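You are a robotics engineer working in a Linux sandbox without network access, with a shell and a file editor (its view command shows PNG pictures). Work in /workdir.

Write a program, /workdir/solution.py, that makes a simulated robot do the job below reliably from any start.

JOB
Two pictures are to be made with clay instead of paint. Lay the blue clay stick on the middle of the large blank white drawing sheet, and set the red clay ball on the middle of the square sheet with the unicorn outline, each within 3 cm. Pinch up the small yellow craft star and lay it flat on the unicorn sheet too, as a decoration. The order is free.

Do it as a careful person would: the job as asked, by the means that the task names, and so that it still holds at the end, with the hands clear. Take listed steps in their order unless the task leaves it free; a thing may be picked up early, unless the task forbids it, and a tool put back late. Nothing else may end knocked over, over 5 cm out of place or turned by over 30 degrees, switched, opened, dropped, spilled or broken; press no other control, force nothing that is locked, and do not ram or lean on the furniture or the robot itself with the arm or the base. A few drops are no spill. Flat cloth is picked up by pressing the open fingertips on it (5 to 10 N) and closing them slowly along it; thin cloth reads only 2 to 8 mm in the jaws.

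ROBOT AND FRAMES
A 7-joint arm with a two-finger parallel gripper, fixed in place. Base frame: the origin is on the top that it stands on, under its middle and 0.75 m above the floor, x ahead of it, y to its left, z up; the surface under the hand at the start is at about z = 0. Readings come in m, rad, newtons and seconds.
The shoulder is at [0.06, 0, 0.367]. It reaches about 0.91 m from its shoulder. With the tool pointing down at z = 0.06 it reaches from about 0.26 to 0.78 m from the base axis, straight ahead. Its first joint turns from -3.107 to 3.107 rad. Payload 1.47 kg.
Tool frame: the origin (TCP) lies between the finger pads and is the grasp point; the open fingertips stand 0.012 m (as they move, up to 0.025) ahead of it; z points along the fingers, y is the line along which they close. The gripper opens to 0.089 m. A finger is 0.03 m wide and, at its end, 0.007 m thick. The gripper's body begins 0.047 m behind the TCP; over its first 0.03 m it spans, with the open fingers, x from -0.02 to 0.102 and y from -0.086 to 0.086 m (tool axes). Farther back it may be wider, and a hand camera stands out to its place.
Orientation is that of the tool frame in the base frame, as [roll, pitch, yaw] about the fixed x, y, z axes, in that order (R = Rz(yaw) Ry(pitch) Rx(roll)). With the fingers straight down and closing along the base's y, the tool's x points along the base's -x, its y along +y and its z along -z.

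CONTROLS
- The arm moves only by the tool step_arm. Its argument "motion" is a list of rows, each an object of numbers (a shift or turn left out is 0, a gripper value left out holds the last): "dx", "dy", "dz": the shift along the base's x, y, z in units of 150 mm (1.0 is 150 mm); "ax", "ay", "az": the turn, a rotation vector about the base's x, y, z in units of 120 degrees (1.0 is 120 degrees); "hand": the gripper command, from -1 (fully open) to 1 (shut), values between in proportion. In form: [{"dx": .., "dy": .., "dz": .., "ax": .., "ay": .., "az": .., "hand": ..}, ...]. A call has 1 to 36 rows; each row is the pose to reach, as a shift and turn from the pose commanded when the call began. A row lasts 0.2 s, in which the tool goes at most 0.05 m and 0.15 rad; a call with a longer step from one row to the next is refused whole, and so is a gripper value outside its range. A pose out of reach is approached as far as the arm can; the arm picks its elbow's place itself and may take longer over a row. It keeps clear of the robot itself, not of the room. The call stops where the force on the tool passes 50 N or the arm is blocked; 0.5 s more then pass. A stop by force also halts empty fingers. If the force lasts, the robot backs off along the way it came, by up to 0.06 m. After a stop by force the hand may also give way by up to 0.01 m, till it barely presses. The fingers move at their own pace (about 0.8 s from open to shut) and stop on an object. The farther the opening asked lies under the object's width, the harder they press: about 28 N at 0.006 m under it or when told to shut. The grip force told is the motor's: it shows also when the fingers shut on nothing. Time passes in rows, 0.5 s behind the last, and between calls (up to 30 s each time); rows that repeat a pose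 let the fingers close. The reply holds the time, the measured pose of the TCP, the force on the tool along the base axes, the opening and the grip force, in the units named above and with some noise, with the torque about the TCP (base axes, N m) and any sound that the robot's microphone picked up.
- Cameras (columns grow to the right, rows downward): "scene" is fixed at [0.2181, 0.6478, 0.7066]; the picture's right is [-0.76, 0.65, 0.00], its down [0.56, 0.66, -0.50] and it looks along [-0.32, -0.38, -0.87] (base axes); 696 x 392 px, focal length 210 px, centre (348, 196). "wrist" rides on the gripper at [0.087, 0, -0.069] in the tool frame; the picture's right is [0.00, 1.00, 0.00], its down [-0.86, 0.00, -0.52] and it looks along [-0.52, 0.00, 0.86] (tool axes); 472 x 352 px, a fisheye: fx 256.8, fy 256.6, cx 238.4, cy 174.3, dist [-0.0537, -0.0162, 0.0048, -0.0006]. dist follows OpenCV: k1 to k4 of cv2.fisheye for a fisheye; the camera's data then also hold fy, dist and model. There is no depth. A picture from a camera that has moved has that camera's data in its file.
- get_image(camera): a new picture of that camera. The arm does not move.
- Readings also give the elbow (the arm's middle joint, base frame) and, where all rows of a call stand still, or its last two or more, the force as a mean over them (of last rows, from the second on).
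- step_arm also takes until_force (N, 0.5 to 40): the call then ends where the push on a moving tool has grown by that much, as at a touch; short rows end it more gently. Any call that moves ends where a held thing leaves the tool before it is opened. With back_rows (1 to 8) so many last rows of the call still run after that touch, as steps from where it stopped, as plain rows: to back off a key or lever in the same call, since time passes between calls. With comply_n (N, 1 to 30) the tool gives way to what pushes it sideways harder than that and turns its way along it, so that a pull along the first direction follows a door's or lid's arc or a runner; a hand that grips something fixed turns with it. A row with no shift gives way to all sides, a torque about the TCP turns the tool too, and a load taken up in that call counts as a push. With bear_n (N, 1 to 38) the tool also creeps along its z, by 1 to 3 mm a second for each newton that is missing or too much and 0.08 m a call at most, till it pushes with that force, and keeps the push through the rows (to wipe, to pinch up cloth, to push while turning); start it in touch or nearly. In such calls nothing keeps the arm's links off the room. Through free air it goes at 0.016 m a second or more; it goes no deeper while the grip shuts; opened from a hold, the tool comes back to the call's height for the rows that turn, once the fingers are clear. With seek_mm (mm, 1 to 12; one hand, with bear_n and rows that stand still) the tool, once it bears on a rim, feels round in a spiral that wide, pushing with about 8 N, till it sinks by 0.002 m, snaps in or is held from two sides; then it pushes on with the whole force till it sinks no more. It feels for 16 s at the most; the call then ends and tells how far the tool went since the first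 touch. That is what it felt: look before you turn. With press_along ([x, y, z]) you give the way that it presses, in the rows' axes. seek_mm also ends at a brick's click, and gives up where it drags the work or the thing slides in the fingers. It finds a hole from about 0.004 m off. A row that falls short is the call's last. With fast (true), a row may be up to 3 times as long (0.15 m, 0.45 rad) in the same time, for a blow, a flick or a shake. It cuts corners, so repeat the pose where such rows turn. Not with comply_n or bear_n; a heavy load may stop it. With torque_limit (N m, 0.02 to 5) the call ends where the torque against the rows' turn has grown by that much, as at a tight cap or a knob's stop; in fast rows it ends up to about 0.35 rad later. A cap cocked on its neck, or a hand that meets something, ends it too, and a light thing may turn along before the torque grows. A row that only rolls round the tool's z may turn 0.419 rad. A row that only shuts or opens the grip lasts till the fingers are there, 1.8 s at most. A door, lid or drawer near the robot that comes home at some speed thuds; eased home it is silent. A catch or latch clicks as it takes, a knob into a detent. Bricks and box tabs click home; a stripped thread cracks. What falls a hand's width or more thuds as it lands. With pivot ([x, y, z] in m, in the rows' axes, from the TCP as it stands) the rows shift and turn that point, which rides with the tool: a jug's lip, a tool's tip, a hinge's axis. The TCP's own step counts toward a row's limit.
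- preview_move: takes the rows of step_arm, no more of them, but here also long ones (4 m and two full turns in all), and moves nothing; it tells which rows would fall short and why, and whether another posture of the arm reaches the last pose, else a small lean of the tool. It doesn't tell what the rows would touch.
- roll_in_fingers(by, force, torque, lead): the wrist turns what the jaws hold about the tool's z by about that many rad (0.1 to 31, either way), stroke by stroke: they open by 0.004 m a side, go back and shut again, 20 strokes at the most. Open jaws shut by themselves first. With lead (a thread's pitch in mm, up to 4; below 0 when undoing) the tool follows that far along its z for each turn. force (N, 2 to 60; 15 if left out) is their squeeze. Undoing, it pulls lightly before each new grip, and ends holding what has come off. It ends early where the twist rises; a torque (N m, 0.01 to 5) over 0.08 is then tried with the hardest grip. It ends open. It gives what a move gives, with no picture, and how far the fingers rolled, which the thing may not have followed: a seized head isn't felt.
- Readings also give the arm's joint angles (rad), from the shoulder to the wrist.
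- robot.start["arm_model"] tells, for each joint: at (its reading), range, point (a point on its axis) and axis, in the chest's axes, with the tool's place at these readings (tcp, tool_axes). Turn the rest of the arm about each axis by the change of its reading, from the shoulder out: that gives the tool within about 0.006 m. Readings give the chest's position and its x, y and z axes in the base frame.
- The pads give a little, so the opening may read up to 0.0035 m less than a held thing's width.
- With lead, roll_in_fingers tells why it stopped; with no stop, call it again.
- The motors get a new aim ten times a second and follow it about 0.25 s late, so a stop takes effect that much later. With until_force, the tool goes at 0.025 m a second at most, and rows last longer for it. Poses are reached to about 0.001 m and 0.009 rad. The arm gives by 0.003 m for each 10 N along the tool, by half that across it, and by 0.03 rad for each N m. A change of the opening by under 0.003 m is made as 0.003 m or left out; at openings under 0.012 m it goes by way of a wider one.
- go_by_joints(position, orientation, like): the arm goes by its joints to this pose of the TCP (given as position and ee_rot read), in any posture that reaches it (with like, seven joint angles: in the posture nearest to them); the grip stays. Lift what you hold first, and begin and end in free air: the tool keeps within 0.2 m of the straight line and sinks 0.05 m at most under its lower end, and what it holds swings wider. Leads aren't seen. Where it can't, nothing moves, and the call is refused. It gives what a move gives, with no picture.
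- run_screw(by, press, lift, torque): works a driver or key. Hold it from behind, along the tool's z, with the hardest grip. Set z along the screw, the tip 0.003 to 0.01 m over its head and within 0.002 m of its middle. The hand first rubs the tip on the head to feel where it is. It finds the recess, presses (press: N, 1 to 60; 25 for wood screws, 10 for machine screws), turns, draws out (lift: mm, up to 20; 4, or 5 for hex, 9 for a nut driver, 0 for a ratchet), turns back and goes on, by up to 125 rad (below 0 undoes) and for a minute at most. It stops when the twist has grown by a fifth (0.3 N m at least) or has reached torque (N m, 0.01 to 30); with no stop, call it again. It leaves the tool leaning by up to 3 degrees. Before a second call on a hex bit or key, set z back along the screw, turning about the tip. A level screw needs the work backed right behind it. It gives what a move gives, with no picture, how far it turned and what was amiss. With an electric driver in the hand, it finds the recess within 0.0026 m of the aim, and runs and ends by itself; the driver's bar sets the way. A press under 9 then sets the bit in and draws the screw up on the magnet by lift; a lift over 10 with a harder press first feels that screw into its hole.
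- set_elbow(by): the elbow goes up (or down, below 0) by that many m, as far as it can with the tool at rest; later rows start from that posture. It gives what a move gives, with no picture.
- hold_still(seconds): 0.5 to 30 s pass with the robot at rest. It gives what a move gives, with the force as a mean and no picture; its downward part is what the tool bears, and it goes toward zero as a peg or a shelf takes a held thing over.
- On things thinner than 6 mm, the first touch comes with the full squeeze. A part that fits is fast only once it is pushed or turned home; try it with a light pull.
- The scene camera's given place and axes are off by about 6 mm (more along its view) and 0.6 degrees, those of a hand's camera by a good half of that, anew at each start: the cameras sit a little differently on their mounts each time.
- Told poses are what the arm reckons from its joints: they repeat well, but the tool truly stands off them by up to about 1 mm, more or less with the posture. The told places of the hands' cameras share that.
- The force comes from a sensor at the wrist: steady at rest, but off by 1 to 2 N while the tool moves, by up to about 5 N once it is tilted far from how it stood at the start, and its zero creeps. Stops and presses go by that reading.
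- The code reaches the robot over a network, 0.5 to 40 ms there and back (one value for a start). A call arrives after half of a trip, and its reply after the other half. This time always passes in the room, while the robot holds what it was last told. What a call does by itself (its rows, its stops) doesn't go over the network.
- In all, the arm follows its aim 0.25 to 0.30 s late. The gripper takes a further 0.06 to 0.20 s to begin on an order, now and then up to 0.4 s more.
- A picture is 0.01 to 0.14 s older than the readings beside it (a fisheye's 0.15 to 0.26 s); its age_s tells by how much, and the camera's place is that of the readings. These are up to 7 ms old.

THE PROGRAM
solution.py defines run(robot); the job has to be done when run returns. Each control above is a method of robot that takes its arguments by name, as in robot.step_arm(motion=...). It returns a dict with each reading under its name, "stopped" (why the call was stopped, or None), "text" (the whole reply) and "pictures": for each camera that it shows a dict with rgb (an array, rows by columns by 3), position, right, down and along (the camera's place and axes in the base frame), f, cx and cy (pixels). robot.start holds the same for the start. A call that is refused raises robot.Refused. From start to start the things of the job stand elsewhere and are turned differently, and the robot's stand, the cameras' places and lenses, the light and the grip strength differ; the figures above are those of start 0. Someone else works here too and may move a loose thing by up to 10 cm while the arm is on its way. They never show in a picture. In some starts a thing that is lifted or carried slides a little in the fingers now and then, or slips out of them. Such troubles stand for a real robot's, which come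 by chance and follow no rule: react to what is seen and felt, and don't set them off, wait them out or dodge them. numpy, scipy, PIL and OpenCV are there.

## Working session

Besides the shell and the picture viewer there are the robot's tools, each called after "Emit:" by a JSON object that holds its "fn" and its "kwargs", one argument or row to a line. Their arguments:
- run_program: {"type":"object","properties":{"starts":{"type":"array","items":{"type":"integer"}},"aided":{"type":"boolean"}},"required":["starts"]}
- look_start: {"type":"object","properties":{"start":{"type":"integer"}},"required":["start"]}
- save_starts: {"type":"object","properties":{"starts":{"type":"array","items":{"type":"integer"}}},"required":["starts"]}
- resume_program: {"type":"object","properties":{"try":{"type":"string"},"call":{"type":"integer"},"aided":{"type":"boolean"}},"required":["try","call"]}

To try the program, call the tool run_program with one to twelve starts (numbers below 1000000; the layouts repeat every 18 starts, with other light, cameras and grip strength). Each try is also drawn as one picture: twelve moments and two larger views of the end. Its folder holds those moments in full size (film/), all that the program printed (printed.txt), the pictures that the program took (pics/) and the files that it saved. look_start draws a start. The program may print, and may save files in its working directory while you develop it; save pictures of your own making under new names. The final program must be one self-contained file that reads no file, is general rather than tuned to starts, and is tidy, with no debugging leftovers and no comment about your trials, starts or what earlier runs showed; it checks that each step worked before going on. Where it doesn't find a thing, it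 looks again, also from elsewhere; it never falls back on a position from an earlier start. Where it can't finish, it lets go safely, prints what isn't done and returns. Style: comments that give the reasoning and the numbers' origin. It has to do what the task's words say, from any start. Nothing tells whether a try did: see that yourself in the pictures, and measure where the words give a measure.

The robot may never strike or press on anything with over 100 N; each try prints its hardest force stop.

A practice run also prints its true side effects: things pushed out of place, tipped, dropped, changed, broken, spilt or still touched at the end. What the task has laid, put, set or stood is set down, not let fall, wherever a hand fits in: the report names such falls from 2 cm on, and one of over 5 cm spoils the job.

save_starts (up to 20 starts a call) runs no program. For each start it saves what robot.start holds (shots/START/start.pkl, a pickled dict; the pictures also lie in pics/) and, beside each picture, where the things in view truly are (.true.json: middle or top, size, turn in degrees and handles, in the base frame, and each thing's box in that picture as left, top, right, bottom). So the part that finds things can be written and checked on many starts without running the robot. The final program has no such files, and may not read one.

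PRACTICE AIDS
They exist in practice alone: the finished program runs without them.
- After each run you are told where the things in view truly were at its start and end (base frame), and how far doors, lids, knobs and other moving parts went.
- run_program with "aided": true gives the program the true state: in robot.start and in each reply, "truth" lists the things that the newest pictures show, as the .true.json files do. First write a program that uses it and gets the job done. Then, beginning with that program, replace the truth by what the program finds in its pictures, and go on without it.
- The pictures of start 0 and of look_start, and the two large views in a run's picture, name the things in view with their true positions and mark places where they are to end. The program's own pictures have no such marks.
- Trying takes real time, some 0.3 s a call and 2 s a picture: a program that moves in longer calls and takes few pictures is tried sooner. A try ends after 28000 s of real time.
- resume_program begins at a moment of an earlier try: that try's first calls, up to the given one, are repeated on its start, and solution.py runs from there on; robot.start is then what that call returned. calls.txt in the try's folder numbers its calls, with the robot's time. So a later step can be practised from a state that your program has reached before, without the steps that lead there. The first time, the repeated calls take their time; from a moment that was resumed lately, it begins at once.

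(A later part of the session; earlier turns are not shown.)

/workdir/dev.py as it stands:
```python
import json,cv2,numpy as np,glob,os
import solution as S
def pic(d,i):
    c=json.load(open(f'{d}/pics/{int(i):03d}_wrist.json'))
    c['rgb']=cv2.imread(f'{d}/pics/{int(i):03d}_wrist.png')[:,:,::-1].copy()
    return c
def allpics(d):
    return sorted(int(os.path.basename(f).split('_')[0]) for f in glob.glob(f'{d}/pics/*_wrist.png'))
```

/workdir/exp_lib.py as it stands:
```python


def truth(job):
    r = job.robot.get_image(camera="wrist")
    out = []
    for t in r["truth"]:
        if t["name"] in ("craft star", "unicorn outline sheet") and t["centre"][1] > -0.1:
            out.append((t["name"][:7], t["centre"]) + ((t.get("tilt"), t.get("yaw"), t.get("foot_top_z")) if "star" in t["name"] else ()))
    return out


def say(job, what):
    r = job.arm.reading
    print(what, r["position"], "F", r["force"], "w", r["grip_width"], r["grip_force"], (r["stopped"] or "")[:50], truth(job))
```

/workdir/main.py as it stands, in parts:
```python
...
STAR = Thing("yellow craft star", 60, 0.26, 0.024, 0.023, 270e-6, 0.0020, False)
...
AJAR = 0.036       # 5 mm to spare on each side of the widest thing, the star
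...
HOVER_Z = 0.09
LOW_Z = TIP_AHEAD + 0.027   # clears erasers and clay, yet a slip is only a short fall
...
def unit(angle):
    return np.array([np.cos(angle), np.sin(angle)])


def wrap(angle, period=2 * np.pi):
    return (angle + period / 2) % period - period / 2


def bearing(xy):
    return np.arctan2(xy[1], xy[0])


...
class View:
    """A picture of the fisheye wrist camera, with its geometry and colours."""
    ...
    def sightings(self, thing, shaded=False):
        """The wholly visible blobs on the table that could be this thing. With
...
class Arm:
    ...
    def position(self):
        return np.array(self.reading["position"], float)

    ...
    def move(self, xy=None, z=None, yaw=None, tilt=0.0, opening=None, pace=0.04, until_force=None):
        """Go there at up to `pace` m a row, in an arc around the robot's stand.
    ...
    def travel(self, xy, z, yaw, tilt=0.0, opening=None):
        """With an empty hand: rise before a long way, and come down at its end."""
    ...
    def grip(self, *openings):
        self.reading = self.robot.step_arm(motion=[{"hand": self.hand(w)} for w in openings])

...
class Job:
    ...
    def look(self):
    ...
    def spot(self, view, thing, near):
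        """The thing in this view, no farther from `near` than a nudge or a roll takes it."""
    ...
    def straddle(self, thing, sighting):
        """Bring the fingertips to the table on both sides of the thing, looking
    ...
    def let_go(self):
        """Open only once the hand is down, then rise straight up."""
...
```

```bash
cd /workdir && sed -i 's/import solution as S/import main as S/' dev.py && cat > t11.py <<'E'
from dev import *
from scipy.optimize import least_squares
def lean(obs):
    def miss(g):
        out=[]
        for C,o in obs:
            A=np.eye(2)+np.outer(o,g)
            M=A@(np.eye(2)-np.outer(g,g)/(1+g@g))@A.T
            out.append((M/np.trace(M)-C/np.trace(C)).ravel())
        return np.concatenate(out)
    f=least_squares(miss,np.zeros(2))
    return np.degrees(np.arctan(np.linalg.norm(f.x))), np.degrees(S.bearing(-f.x))
rows=[]
for d in sorted(glob.glob('runs/010*'))+sorted(glob.glob('runs/009*')):
    if d.endswith('start9'): continue
    line=[]
    for i in allpics(d):
        c=pic(d,i)
        if c['position'][2]>0.23: continue
        v=S.View(c,np.zeros(3))
        for s in v.sightings(S.STAR,True):
            o=(s.xy-v.origin[:2])/v.origin[2]
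            if np.linalg.norm(o)>1.0 or s.xy[1]<-0.1 or s.xy[0]<0.2: continue
            C=np.cov(s.outline.T)
            t,dd=lean([(C,o)])
            line.append(f"{i}:z{c['position'][2]-0.069:.2f} {t:.0f}@{dd:.0f}")
    print(d,' | '.join(line))
E
python3 t11.py
```

```text
runs/010_start10 54:z0.15 2@155 | 57:z0.15 3@-170 | 59:z0.09 2@-170 | 61:z0.05 2@175 | 65:z0.02 3@154 | 77:z0.15 6@-106 | 79:z0.15 5@37 | 110:z0.15 8@-133 | 118:z0.15 6@168 | 120:z0.15 3@-118
runs/010_start2 58:z0.15 1@162 | 60:z0.09 2@-145 | 62:z0.05 1@173 | 66:z0.02 3@158 | 78:z0.15 2@179 | 80:z0.15 4@46 | 110:z0.15 4@155 | 118:z0.15 0@-17 | 120:z0.15 2@-146
runs/010_start3 57:z0.15 2@-47 | 59:z0.09 3@-37 | 61:z0.05 1@-114 | 65:z0.02 2@-77 | 77:z0.15 6@-150 | 80:z0.15 1@-62 | 109:z0.15 2@169 | 117:z0.15 2@-32 | 119:z0.15 4@-162
runs/010_start5 58:z0.15 0@59 | 60:z0.09 2@-149 | 62:z0.05 0@-52 | 67:z0.09 3@-144 | 69:z0.05 3@163 | 73:z0.02 2@154 | 80:z0.15 17@-177 | 82:z0.09 18@-178 | 85:z0.05 18@-176 | 88:z0.02 21@-177 | 100:z0.15 20@-171 | 103:z0.15 18@-161 | 132:z0.15 17@-169 | 140:z0.15 17@-166 | 142:z0.15 18@-174
runs/010_start6 59:z0.15 1@160 | 61:z0.09 1@42 | 63:z0.05 2@158 | 67:z0.02 3@153 | 74:z0.15 5@-26 | 78:z0.09 2@-30 | 80:z0.05 3@144 | 83:z0.02 2@116 | 96:z0.15 5@123 | 123:z0.15 2@92 | 131:z0.15 6@-23 | 133:z0.15 2@-164
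runs/010_start7 59:z0.15 5@175 | 61:z0.09 2@-20 | 63:z0.05 2@-118 | 67:z0.02 3@-105 | 79:z0.15 2@76 | 81:z0.15 3@28 | 110:z0.15 3@-41 | 117:z0.15 4@-85 | 120:z0.15 2@156
runs/010_start8 58:z0.15 3@-111 | 60:z0.09 2@-50 | 62:z0.05 2@-138 | 64:z0.09 1@142 | 67:z0.05 2@158 | 70:z0.02 2@134 | 83:z0.15 2@158 | 85:z0.15 6@37 | 114:z0.15 7@-145 | 122:z0.15 2@139 | 124:z0.15 3@95
runs/009_start0 57:z0.15 3@-171 | 59:z0.09 3@-172 | 61:z0.05 2@164 | 65:z0.02 3@142 | 77:z0.15 1@-170 | 79:z0.15 4@34 | 109:z0.15 4@-162 | 117:z0.15 1@-118 | 119:z0.15 8@143
runs/009_start1 58:z0.15 2@103 | 60:z0.09 1@127 | 62:z0.05 3@-65 | 64:z0.09 2@83 | 67:z0.09 3@-91 | 69:z0.05 1@-114 | 72:z0.02 2@-71 | 85:z0.15 4@-154 | 88:z0.15 3@-71 | 116:z0.15 4@-135 | 123:z0.15 4@-104 | 126:z0.15 2@-105
runs/009_start4 60:z0.15 2@125 | 62:z0.09 2@-157 | 64:z0.05 3@-161 | 68:z0.02 3@113 | 80:z0.15 2@-73 | 111:z0.15 3@-76 | 119:z0.15 4@42 | 121:z0.15 3@122
```

```bash
cd /workdir && cat > exp_a.py <<'E'


def lean_of(view, s):
    C, o = np.cov(s.outline.T), (s.xy - view.origin[:2]) / view.origin[2]
    def miss(g):
        A = np.eye(2) + np.outer(o, g)
        M = A @ (np.eye(2) - np.outer(g, g) / (1 + g @ g)) @ A.T
        return (M / np.trace(M) - C / np.trace(C)).ravel()
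    g = least_squares(miss, np.zeros(2)).x
    return np.arctan(np.linalg.norm(g)), bearing(-g)


def see(job, xy, yaw, z):
    job.arm.travel(xy, z, yaw, opening=AJAR)
    v = job.look(); s = job.spot(v, STAR, xy)
    t, d = lean_of(v, s)
    print("   seen", s.xy.round(4), round(np.degrees(t)), round(np.degrees(d)), "rel", round(np.degrees(wrap(d - bearing(s.xy)))))
    return s, t, d


def run(robot):
    job = Job(robot); arm = job.arm
    job.look()
    say(job, "begin")
    xy = np.array([0.40, 0.275])
    s, t, d = see(job, xy, bearing(xy), LOW_Z)
    s = job.straddle(STAR, s)
    arm.move(z=arm.position[2] + 0.001)
    arm.grip(0.032); arm.grip(0.027); arm.grip(0.0232)
    say(job, "gripped")
    goal = np.array([0.37, 0.312])
    turn = wrap(bearing(goal) + np.pi / 2 - d)
    arm.move(z=LOW_Z, pace=0.01)
    arm.move(goal, LOW_Z, arm.aim[3] + turn, pace=0.015)
    job.let_go()
    say(job, "turned")
    s, t, d = see(job, goal, bearing(goal) - np.pi / 2, LOW_Z)
    s, t, d = see(job, s.xy, d + np.pi, LOW_Z)
    yaw = d + np.pi
    lo, hi = np.radians(-25), np.radians(65)
    arm.move(s.xy + 0.007 * unit(yaw), LOW_Z, yaw, tilt=lo)
    arm.move(z=0.022, tilt=lo, pace=0.003, until_force=2.0)
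    say(job, "down")
    arm.move(z=arm.position[2] + 0.001, tilt=lo)
    arm.grip(0.029, 0.022)
    say(job, "gripped")
    arm.move(z=0.05, tilt=lo, pace=0.01)
    arm.move(tilt=hi)
    say(job, "pitched"); print(arm.reading["joint angles"], arm.reading["elbow"])
    arm.move(z=0.018, tilt=hi, pace=0.003, until_force=2.0)
    say(job, "down")
    arm.move(z=arm.position[2] + 0.001, tilt=hi)
    arm.grip(AJAR)
    say(job, "open")
    arm.move(z=0.07, tilt=hi, pace=0.02)
    arm.move(z=HOVER_Z)
    say(job, "end"); print(arm.reading["joint angles"])
E
cat main.py exp_lib.py exp_a.py | grep -v 'print("DEBUG' > solution.py
```

```text
(no output)
```

Emit:
{"fn": "resume_program", "kwargs": {
  "try": "runs/010_start5",
  "call": 65,
  "aided": true
}}

```text
start 5: the program ran to its end; ended at 144 s after 44 calls; force stops 0; side effects: star yellow doesn't lie flat; picture: runs/018_start5/film.png
truly, at the start (base frame, m): clay stick middle [0.247, 0.502, 0.005]; drawing sheet middle [0.064, 0.616, 0.0], its own corners [[0.111, 0.44, 0.0], [0.245, 0.602, 0.0], [0.016, 0.791, 0.0], [-0.118, 0.629, 0.0]], 100% lying open; clay ball middle [0.473, 0.276, 0.008]; unicorn outline sheet middle [0.332, 0.347, 0.0], its own corners [[0.184, 0.339, 0.001], [0.34, 0.198, 0.0], [0.48, 0.354, 0.0], [0.324, 0.495, 0.0]], 100% lying open; craft star middle [0.46, 0.09, 0.003], turned 104.0 degrees; pencil tin lid middle [0.468, -0.112, 0.017], turned to -0.0 degrees (shut 0.0, open 115.0); pencil tin middle [0.47, -0.109, 0.008], turned -45.0 degrees; small rolling pin middle [0.369, -0.183, 0.015], turned -42.0 degrees; eraser middle [0.622, 0.014, 0.006], turned -45.0 degrees; rubber stamp middle [0.629, -0.233, 0.039], turned -35.0 degrees; clay ball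 middle [0.255, -0.168, 0.012]; sharpener switch middle [0.43, -0.386, 0.102], slid to 0.0 (shut 0.0, open 0.012); clay ball middle [0.231, -0.189, 0.013]; craft star middle [0.541, -0.304, 0.007], turned 29.0 degrees; modelling board middle [0.283, -0.262, 0.003], turned -43.0 degrees; craft star middle [0.516, -0.328, 0.007], turned 66.0 degrees
truly, at the end (base frame, m): clay stick middle [0.063, 0.618, 0.005]; drawing sheet middle [0.064, 0.616, 0.0], its own corners [[0.112, 0.44, 0.0], [0.245, 0.602, 0.0], [0.016, 0.791, 0.0], [-0.118, 0.629, 0.0]], 100% lying open; clay ball middle [0.473, 0.276, 0.008]; unicorn outline sheet middle [0.334, 0.349, 0.0], its own corners [[0.185, 0.341, 0.001], [0.341, 0.201, 0.0], [0.482, 0.357, 0.0], [0.326, 0.497, 0.0]], 100% lying open; craft star middle [0.394, 0.29, 0.012], turned -169.0 degrees; pale paper sheet middle [0.105, 0.268, 0.0], its own corners [[0.07, 0.09, 0.001], [0.262, 0.175, 0.001], [0.141, 0.447, 0.0], [-0.051, 0.361, 0.0]], 100% lying open; paper sheet middle [0.111, 0.237, 0.0], its own corners [[0.078, 0.058, 0.0], [0.269, 0.147, 0.0], [0.143, 0.416, 0.0], [-0.047, 0.328, 0.0]], 100% lying open; paper sheet middle [0.041, 0.181, 0.001], its own corners [[-0.088, 0.053, 0.0], [0.119, 0.017, 0.0], [0.169, 0.31, 0.001], [-0.038, 0.345, 0.001]], 100% lying open; paper sheet middle [0.009, 0.251, 0.001], its own corners [[0.023, 0.07, 0.0], [0.185, 0.204, 0.001], [-0.006, 0.431, 0.008], [-0.167, 0.298, 0.001]], 100% lying open; eraser middle [0.622, 0.014, 0.006], turned -45.0 degrees; pencil tin lid middle [0.468, -0.112, 0.017], turned to -0.0 degrees (shut 0.0, open 115.0); paper sheet middle [-0.053, 0.223, 0.0], its own corners [[-0.047, 0.041, 0.0], [0.121, 0.168, 0.001], [-0.059, 0.404, 0.0], [-0.226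, 0.278, 0.0]], 100% lying open
truly, parts that move: pencil tin lid turns from 0 (shut) to 115 (open) degrees: -0 at the start, -0 to -0 on the way, -0 at the end; sharpener switch slides from 0 (shut) to 12 (open) mm: 0 at the start, 0 to 0 on the way, 0 at the end
begin [0.4319, 0.2999, 0.1503] F [0.3, 0.4, -0.3] w 0.0888 0.0  [('unicorn', [0.332, 0.347, 0.0]), ('craft s', [0.401, 0.276, 0.003], 164, -8.0, [-0.003, 0.01])]
   seen [0.4002 0.2748] 17 177 rel 142
gripped [0.3993, 0.2744, 0.0262] F [-0.3, 0.2, -0.2] w 0.0248 27.3  [('unicorn', [0.333, 0.347, 0.0]), ('craft s', [0.401, 0.278, 0.003], 163, -10.0, [-0.004, 0.011])]
turned [0.3696, 0.3116, 0.0897] F [0.1, 0.0, -0.5] w 0.036 0.0  [('unicorn', [0.332, 0.348, 0.0]), ('craft s', [0.374, 0.312, 0.003], 165, -58.0, [-0.003, 0.01])]
   seen [0.3717 0.3122] 15 135 rel 95
   seen [0.3714 0.3119] 15 137 rel 97
down [0.377, 0.3075, 0.0289] F [-0.2, 0.1, 0.4] w 0.036 0.1 stopped in row 11: the force on the tool changed b [('unicorn', [0.333, 0.348, 0.0]), ('craft s', [0.374, 0.313, 0.003], 162, -58.0, [-0.004, 0.011])]
gripped [0.3772, 0.3074, 0.03] F [-0.3, 0.3, 0.2] w 0.0256 18.0  [('unicorn', [0.333, 0.349, 0.0]), ('craft s', [0.373, 0.312, 0.004], 161, -59.0, [-0.003, 0.011])]
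pitched [0.3765, 0.3068, 0.0499] F [-0.2, 0.8, -1.0] w 0.0256 15.3  [('unicorn', [0.333, 0.349, 0.0]), ('craft s', [0.396, 0.29, 0.044], 72, 177.0, [0.028, 0.06])]
[1.922, 1.107, -0.737, 1.983, -0.384, 0.894, 2.396] [-0.0027, 0.275, 0.4629]
down [0.3764, 0.3077, 0.025] F [-0.7, 0.9, 0.0] w 0.0256 15.6 stopped in row 11: the force on the tool changed b [('unicorn', [0.334, 0.349, 0.0]), ('craft s', [0.396, 0.291, 0.019], 72, 177.0, [0.003, 0.035])]
open [0.3764, 0.3073, 0.0261] F [-0.3, 0.8, -1.0] w 0.0355 0.1  [('unicorn', [0.334, 0.349, 0.0]), ('craft s', [0.394, 0.29, 0.012], 80, -169.0, [-0.004, 0.028])]
end [0.3763, 0.3075, 0.0903] F [0.1, 0.2, -0.4] w 0.0355 0.1  [('unicorn', [0.334, 0.349, 0.0]), ('craft s', [0.394, 0.29, 0.012], 80, -169.0, [-0.004, 0.028])]
[1.012, 0.391, -0.22, 2.344, 0.208, 0.429, 1.367]
```

```bash
cd /workdir && wc -l main.py exp_lib.py exp_a.py && sed -n 1,420p main.py
```

```text
  792 main.py
   14 exp_lib.py
   57 exp_a.py
  863 total
"""Make two clay pictures: the blue stick goes on the blank sheet, the red ball
and the yellow star on the unicorn sheet.

Everything is measured with the wrist camera on the table plane (z = 0). The
things are told by colour, size and shape. The sheets are white on a white
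table, so several views are laid over each other and a rectangle is fitted to
the faint edges. Each thing is carried low and set down by touch, and the work
is looked over and put right until a whole round finds nothing amiss.
"""
from collections import namedtuple

import cv2
import numpy as np
from scipy import ndimage
from scipy.optimize import least_squares
from scipy.spatial.transform import Rotation

# Hue in degrees and least saturation, with the table taken as white. Sizes in
# m; area is what the thing covers, middle the height of its outline.
Thing = namedtuple("Thing", "name hue sat length width area middle clay")
STICK = Thing("blue clay stick", 222, 0.45, 0.070, 0.020, 1500e-6, 0.0045, True)
BALL = Thing("red clay ball", 356, 0.45, 0.019, 0.018, 270e-6, 0.0085, True)
STAR = Thing("yellow craft star", 60, 0.26, 0.024, 0.023, 270e-6, 0.0020, False)

# The drawing sheet is A4; the unicorn is printed on a square of the same width.
Paper = namedtuple("Paper", "name size printed")
BLANK = Paper("drawing sheet", (0.297, 0.210), False)
UNICORN = Paper("unicorn sheet", (0.210, 0.210), True)

# The star goes before the ball, so that it cannot be in the way in the middle.
JOB = ((BLANK, (STICK,)), (UNICORN, (STAR, BALL)))
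CLAY_OFF = 0.018   # of the 3 cm allowed, the rest is kept for errors of measuring
STAR_OUT = 0.050   # from the middle: room for the fingers that bring the ball
STAR_OFF = 0.080   # up to here all of the star is on the sheet, with 1 cm to spare

Sighting = namedtuple("Sighting", "xy angle outline misfit")
Sheet = namedtuple("Sheet", "xy angle sides score")

# The hand, from the robot's data sheet.
FULL_OPEN = 0.089
TIP_AHEAD = 0.025  # fingertips ahead of the TCP when nearly shut
OPEN_TIPS = np.array([[0.015, -0.0485, 0.0125],   # the edges of the open fingertips
                      [0.015, 0.0485, 0.0125]])   # that face the camera (tool axes)
REACH = (0.25, 0.78)
AJAR = 0.036       # 5 mm to spare on each side of the widest thing, the star

# Heights of the TCP.
SWEEP_Z = 0.26     # well above cups and plants
TRAVEL_Z = 0.15
HOVER_Z = 0.09
LOW_Z = TIP_AHEAD + 0.027   # clears erasers and clay, yet a slip is only a short fall

# Passes of the search as (radius, bearings in degrees). A view spans about 50
# degrees of bearing, so steps of 30 also show what the fingers hide in one.
SWEEPS = ((0.50, (0, 30, 60, 90)), (0.58, (75, 45, 15, -15)),
          (0.50, (-30, -60, -90)), (0.38, (-30, 0, 30, 60, 90)))


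def unit(angle):
    return np.array([np.cos(angle), np.sin(angle)])


def wrap(angle, period=2 * np.pi):
    return (angle + period / 2) % period - period / 2


def bearing(xy):
    return np.arctan2(xy[1], xy[0])


def distance(a, b):
    return float(np.hypot(a[0] - b[0], a[1] - b[1]))


def in_reach(xy):
    return REACH[0] <= np.hypot(*xy) <= REACH[1]


def disc(radius):
    return cv2.getStructuringElement(cv2.MORPH_ELLIPSE, (2 * radius + 1,) * 2)


def grow(mask, radius):
    return cv2.dilate(mask.astype(np.uint8), disc(radius)) > 0


def shrink(mask, radius):
    return ~grow(~mask, radius)


def blur(image, sigma):
    return cv2.GaussianBlur(image.astype(np.float32), (0, 0), sigma)


# ---------------------------------------------------------------- one picture

class View:
    """A picture of the fisheye wrist camera, with its geometry and colours."""

    def __init__(self, picture, mount_error):
        self.cam = picture
        self.axes = np.array([picture[k] for k in ("right", "down", "along")], float)
        self.told = np.array(picture["position"], float)
        self.origin = self.told + mount_error @ self.axes
        self.rgb = picture["rgb"].astype(np.float32)
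        height = self.rgb.shape[0]
        rows, cols = np.indices(self.rgb.shape[:2])
        # The lens's dark rim and the gripper's body (lowest 15 %) show no table.
        self.inside = np.hypot(cols - picture["cx"], rows - picture["cy"]) < 0.92 * picture["f"]
        self.inside &= (rows > 1) & (rows < 0.85 * height)
        self.inside &= (cols > 1) & (cols < cols.max() - 1)

        # The table fills much of each view and is its whitest part: dividing by
        # its colour takes out exposure and colour cast.
        soft = blur(self.rgb, 0.7)
        darkest = soft.min(2)
        low, high = np.percentile(darkest[self.inside], [60, 85])
        self.white = np.median(soft[self.inside & (darkest >= low) & (darkest <= high)], axis=0)
        balanced = (soft / np.maximum(self.white, 1)).astype(np.float32)
        self.hue, self.sat, self.val = cv2.split(cv2.cvtColor(balanced, cv2.COLOR_RGB2HSV))
        self.pale = (self.sat < 0.14) & (self.val > 0.6)

        # The fingers are the black shapes that rise from the gripper's body.
        black = (self.val < 0.5) & (self.sat < 0.45) & (rows > 0.55 * height)
        _, labels = cv2.connectedComponents(grow(shrink(black, 2), 2).astype(np.uint8))
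        roots = np.unique(labels[int(0.84 * height)])
        self.fingers = np.isin(labels, roots[roots > 0])
        self.clear = self.inside & ~grow(self.fingers, 2)

    def bend(self, theta):
        """OpenCV's fisheye model: angle off the axis to radius in the picture."""
        return theta * np.polyval([*self.cam["dist"][::-1], 1.0], theta ** 2)

    def pixels(self, points):
        x, y, z = np.moveaxis((points - self.origin) @ self.axes.T, -1, 0)
        r = np.hypot(x, y) + 1e-9
        scale = self.bend(np.minimum(np.arctan2(r, z), 1.4)) / r
        return (self.cam["cx"] + self.cam["f"] * x * scale,
                self.cam["cy"] + self.cam["fy"] * y * scale)

    def on_plane(self, u, v, z):
        """Where the rays through these pixels meet the level plane at height z."""
        x = (u - self.cam["cx"]) / self.cam["f"]
        y = (v - self.cam["cy"]) / self.cam["fy"]
        r = np.hypot(x, y) + 1e-9
        thetas = np.linspace(0, 1.4, 300)
        scale = np.tan(np.interp(r, self.bend(thetas), thetas)) / r
        rays = np.stack([x * scale, y * scale, np.ones_like(r)], -1) @ self.axes
        drop = np.minimum(rays[..., 2:], -1e-3)
        return self.origin[:2] + rays[..., :2] * (z - self.origin[2]) / drop

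    def colour_of(self, thing):
        return (np.abs(wrap(self.hue - thing.hue, 360)) < 16) & (self.sat > thing.sat) & (self.val > 0.12)

    def mount_error(self, position, rotation):
        """The shift of the camera (its own axes) that puts the fully open
        fingertips where this picture shows them, or None. The mount is off by
        some 3 mm, which is most of the room around the star."""
        middle = int(self.cam["cx"])
        seen = []
        for first, last in ((0, middle), (middle, None)):
            v, u = np.nonzero(self.fingers[:, first:last])
            if len(v) < 500:
                return None
            top = np.sort(v)[8]   # the tip is 12 px wide: its first full row
            seen.append([first + u[v <= top + 4].mean(), top - 0.5])
        tips = position + OPEN_TIPS @ rotation.T + self.origin - self.told

        def miss(shift):
            return (np.stack(self.pixels(tips - shift @ self.axes), 1) - seen).ravel()

        fit = least_squares(miss, np.zeros(3), x_scale=1e-3)
        # A dark thing behind a finger makes for a poor fit or an absurd shift.
        return fit.x if np.abs(fit.fun).max() < 3 and np.linalg.norm(fit.x) < 0.016 else None

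    def sightings(self, thing, shaded=False):
        """The wholly visible blobs on the table that could be this thing. With
        the hand down, the shadow between the pads is as black as the fingers:
        `shaded` lets a blob touch it."""
        ground = self.inside if shaded else self.clear
        count, labels, stats, _ = cv2.connectedComponentsWithStats(self.colour_of(thing).astype(np.uint8))
        blobs = (labels == k for k in range(1, count) if 10 <= stats[k, cv2.CC_STAT_AREA] <= 15000)
        found = (self.measure(blob, thing) for blob in blobs if ground[blob].all())
        return [s for s in found if s is not None]

    def measure(self, blob, thing):
        v, u = np.nonzero(blob)
        points = self.on_plane(u, v, thing.middle)
        steps = [self.on_plane(u + 1, v, thing.middle) - points, self.on_plane(u, v + 1, thing.middle) - points]
        areas = np.abs(np.linalg.det(np.stack(steps, -1)))
        pixel = np.sqrt(areas.mean())
        if not 0.4 < areas.sum() / thing.area < 1.8 or pixel > 0.004:
            return None
        xy = np.average(points, axis=0, weights=areas)
        outline = points - xy
        width, length = np.sort(cv2.minAreaRect((outline * 1000).astype(np.float32))[1]) / 1000 + pixel
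        slack = 0.005 + 3 * pixel   # blur and visible flanks add to a thing seen from afar
        if abs(length - thing.length) > slack + 0.1 * thing.length or abs(width - thing.width) > slack:
            return None
        # The fifth complex moment is about 0.65 of its bound for a five-pointed
        # star and nil for a ball; that shows once a point is some pixels wide.
        z = outline @ [1, 1j]
        fifth = np.sum(areas * z ** 5)
        starry = abs(fifth) / np.sum(areas * np.abs(z) ** 5)
        if pixel < 0.0015 and (starry > 0.3) != (thing is STAR):
            return None
        angle = np.angle(fifth) / 5 if thing is STAR else np.angle(np.sum(areas * z ** 2)) / 2
        # Look-alikes lie in a dish, a paint box or on a board, not on bare white.
        bare = self.pale[grow(blob, 6) & ~grow(blob, 3)].mean()
        misfit = abs(np.log(areas.sum() / thing.area)) + 2 * (1 - bare) + pixel / 0.005
        return Sighting(xy, angle, outline, misfit)

    def shows_between_pads(self, thing, position):
        """Whether the thing's colour fills the gap at the fingertips."""
        u, v = self.pixels(position - [0, 0, TIP_AHEAD - thing.middle])
        rows, cols = np.indices(self.inside.shape)
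        return self.colour_of(thing)[np.hypot(cols - u, rows - v) < 16].mean() > 0.3

    def crowding(self, sighting, yaw):
        """The share of the ground under the fingers, for a grasp at this yaw,
        that is taken up by other things."""
        x, y = np.meshgrid(np.linspace(-0.020, 0.020, 15), np.linspace(AJAR / 2, AJAR / 2 + 0.018, 7))
        x, y = np.append(x, x), np.append(y, -y)
        ground = sighting.xy + np.outer(x, unit(yaw)) + np.outer(y, unit(yaw + np.pi / 2))
        u, v = self.pixels(np.column_stack([ground, np.full(len(x), 0.006)]))
        other = self.clear & ((self.sat > 0.15) | shrink(self.val < 0.4, 3))
        return ndimage.map_coordinates(other.astype(np.float32), [v, u], order=1).mean()


# ----------------------------------------------------------- finding the sheets

class Plan:
    """Several views laid over each other on a square grid on the table."""

    def __init__(self, centre, half, cell):
        self.cell = cell
        steps = np.arange(-int(half / cell), int(half / cell) + 1) * cell
        x, y = np.meshgrid(centre[0] + steps, centre[1] + steps)
        self.points = np.dstack([x, y, np.zeros_like(x)])
        # Weighted sums over the views.
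        self.slope = np.zeros(x.shape + (2,), np.float32)
        self.plain, self.seen, self.clutter, self.ink = np.zeros((4,) + x.shape, np.float32)

    def cells(self, length):
        return int(round(length / self.cell))

    def add(self, view):
        u, v = (a.astype(np.float32) for a in view.pixels(self.points))

        def lay(image):
            return cv2.remap(image.astype(np.float32), u, v, cv2.INTER_LINEAR)

        # A view counts by its pixels to a 2 mm square, as they average out grain.
        (uy, ux), (vy, vx) = np.gradient(u), np.gradient(v)
        trust = np.minimum(np.abs(ux * vy - uy * vx) * (0.002 / self.cell) ** 2, 2.0)
        trust *= lay(view.clear) > 0.99

        # Blue is left out: it is the first channel to burn out on this table.
        grey = blur(view.rgb[..., :2].mean(2) / view.white[:2].mean(), 0.6) + 1e-3
        wiped = cv2.morphologyEx(grey, cv2.MORPH_CLOSE, disc(3))   # thin lines gone
        ink = (grey < 0.85 * wiped) & (wiped > 0.7) & ~grow(view.sat > 0.3, 3)
        # The floor is pale too, but grained. Shrinking takes off the halo that
        # this measure leaves around every edge.
        grain = np.sqrt(blur((blur(np.log(wiped), 1.5) - blur(np.log(wiped), 4)) ** 2, 4))
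        clutter = shrink(grain > 0.006, 12) | (~view.pale & ~grow(ink, 1))
        # Paper is 2 to 4 % brighter than the table, so a steeper slope is
        # another thing's edge. Burnt-out white tells nothing about edges.
        steep = np.hypot(*np.gradient(blur(grey, 1.0))) > 0.022
        plain = view.clear & ~grow(steep | clutter, 3)
        burnt = blur(view.rgb[..., :2].min(2) >= 252, 2.0)
        weight = trust * shrink(lay(plain) > 0.99, 1) * (1.02 - lay(burnt) ** 2)

        dy, dx = np.gradient(lay(np.log(blur(grey, 0.7))))
        self.slope += np.dstack([dx, dy]) * weight[..., None]
        self.plain += weight
        self.seen += trust
        self.clutter += trust * lay(clutter)
        self.ink += trust * lay(grow(ink, 1))

    def share(self, total):
        return total / (self.seen + 0.05)

    def edge_strength(self, slope, known, length):
        """For upright lines of this length: how clearly the brightness steps
        up across them, from -1 to 1 (a step of 2 % all along)."""
        piece = (1, self.cells(0.015) | 1)
        slope, known = cv2.blur(slope, piece), cv2.blur(known, piece)

        def across(image, sigma):
            return cv2.GaussianBlur(image, (0, 1), sigma / self.cell)

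        # An edge is sharp; the slope of a shadow also lies beside the line.
        shading = across(slope, 0.009) / (across(known, 0.009) + 0.05)
        peak = across(slope, 0.0025) - across(known, 0.0025) * shading
        step = peak * 0.010 / self.cell   # these filters spread a step over 10 mm
        return cv2.blur(np.clip(step / 0.02, -1, 1), (1, self.cells(length - 0.02) | 1),
                        borderType=cv2.BORDER_CONSTANT)

    def fit(self, paper, count, apart):
        """The best few places for this paper, at least `apart` from each other."""
        size = self.seen.shape[0]
        known = self.plain / (self.plain + 0.1)
        slope = self.slope / (self.plain[..., None] + 0.1)
        inked = grow(self.share(self.ink) > 0.3, self.cells(0.005)).astype(np.float32)
        unfit = self.share(self.clutter) + 0.5 * (1 - self.share(self.seen))
        long, short = paper.size
        inner = (self.cells(long - 0.03) | 1, self.cells(short - 0.03) | 1)
        best = np.full((size, size, 6), -9.0, np.float32)   # score, angle, four sides

        for angle in np.radians(np.arange(0, 90 if long == short else 180, 2)):
            matrix = cv2.getRotationMatrix2D((size // 2, size // 2), np.degrees(angle), 1)

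            def turned(image):
                return cv2.warpAffine(image.astype(np.float32), matrix, (size, size))

            ends = self.edge_strength(turned(slope @ unit(angle)), turned(known), short)
            flanks = self.edge_strength(turned(slope @ unit(angle + np.pi / 2)).T, turned(known).T, long).T
            a, b = self.cells(long / 2), self.cells(short / 2)
            sides = np.dstack([np.roll(ends, a, 1), -np.roll(ends, -a, 1),
                               np.roll(flanks, b, 0), -np.roll(flanks, -b, 0)])
            # The root makes four faint sides worth more than two strong ones.
            score = (np.sign(sides) * (np.sqrt(np.abs(sides) + 0.04) - 0.2)).sum(2)
            # The things of the job may cover some 6 % of a sheet, a printed
            # outline with its margin 20 % or more.
            score -= 8 * np.maximum(cv2.blur(turned(unfit), inner) - 0.06, 0)
            ink = cv2.blur(turned(inked), inner)
            score -= 10 * np.maximum(0.15 - ink if paper.printed else ink - 0.02, 0)

            def back(image, outside):
                return cv2.warpAffine(image, matrix, (size, size), borderValue=outside,
                                      flags=cv2.WARP_INVERSE_MAP | cv2.INTER_NEAREST)

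            here = np.dstack([back(score, -9), np.full_like(score, angle), back(sides, 0)])
            better = here[..., 0] > best[..., 0]
            best[better] = here[better]

        sheets = []
        for _ in range(count):
            cell = np.unravel_index(np.argmax(best[..., 0]), (size, size))
            xy = self.points[cell][:2]
            sheets.append(Sheet(xy, float(best[cell][1]), best[cell][2:].copy(), float(best[cell][0])))
            best[np.linalg.norm(self.points[..., :2] - xy, axis=2) < apart, 0] = -9
        return sheets

    def has_figure(self, sheet):
        """Whether the print on this square encloses a body over 2 cm thick, as
        the unicorn's outline does and the rainbow's open arcs do not."""
        offsets = self.points[..., :2] - sheet.xy
        along, across = offsets @ unit(sheet.angle), offsets @ unit(sheet.angle + np.pi / 2)
        on_sheet = np.maximum(np.abs(along), np.abs(across)) < UNICORN.size[0] / 2 - 0.005
        ink = self.share(self.ink) > 0.25
        # A thing that lies on the line closes it as well.
        fence = grow((ink | (self.share(self.clutter) > 0.3)) & on_sheet, self.cells(0.004))
        body = ndimage.binary_fill_holes(fence) & ~grow(ink, self.cells(0.004))
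        return bool(shrink(body, self.cells(0.010)).any())


# -------------------------------------------------------------------- the arm

def tool_rotation(yaw, tilt=0.0):
    """Fingers down, the camera's side towards yaw; tilt swings the tips that way."""
    return Rotation.from_euler("ZXY", [yaw, np.pi, tilt])


class Arm:
    """Moves in terms of (x, y, z, yaw, tilt). The yaw is kept near the bearing
    of the place: the camera is then on the far side, away from the robot's
    stand, and the last joint near the middle of its range."""

    def __init__(self, robot):
        self.robot = robot
        self.reading = robot.start
        self.aim = self.measured()

    @property
    def position(self):
        return np.array(self.reading["position"], float)

    @property
    def rotation(self):
        return Rotation.from_euler("xyz", self.reading["ee_rot"])

    def measured(self):
        x_axis = self.rotation.apply([1, 0, 0])
        return np.array([*self.position, bearing(x_axis), np.arcsin(x_axis[2])])

    @staticmethod
    def hand(opening):
        return float(np.clip(1 - 2 * opening / FULL_OPEN, -1, 1))

    def move(self, xy=None, z=None, yaw=None, tilt=0.0, opening=None, pace=0.04, until_force=None):
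        """Go there at up to `pace` m a row, in an arc around the robot's stand.
        Returns whether the tool got there."""
        goal = np.array([*(self.aim[:2] if xy is None else xy), self.aim[2] if z is None else z,
                         self.aim[3] if yaw is None else yaw, tilt])
        a, b = (np.array([np.hypot(*p[:2]), bearing(p), p[2], wrap(p[3] - bearing(p)), p[4]])
                for p in (self.aim, goal))
        d = b - a
        length = np.linalg.norm([d[0], d[1] * max(a[0], b[0]), d[2]])
        turn = np.hypot(d[1] + d[3], d[4])
        even = max(length / pace, turn / 0.13, 1e-6)   # a row may turn 0.15 rad
        if until_force is None:
            # Ease in and out; the peak of this profile is 1.5 times its mean.
            t = np.linspace(0, 1, int(np.ceil(1.5 * even)) + 1)[1:]
            shares = [*(t * t * (3 - 2 * t)), 1.0]
        else:
            shares = np.linspace(0, 1, int(np.ceil(even)) + 1)[1:]
        poses = [np.array([*(r * unit(phi)), h, phi + twist, lean])
                 for r, phi, h, twist, lean in (a + s * d for s in shares)]
        for first in range(0, len(poses), 36):
            if not self.follow(poses[first:first + 36], opening, until_force):
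                return False
        return True

    def follow(self, poses, opening, until_force):
        rows = []
        for pose in poses:
            turn = (tool_rotation(*pose[3:]) * tool_rotation(*self.aim[3:]).inv()).as_rotvec()
            values = [*((pose[:3] - self.aim[:3]) / 0.150), *(turn / np.radians(120))]
            rows.append(dict(zip(("dx", "dy", "dz", "ax", "ay", "az"), map(float, values))))
```

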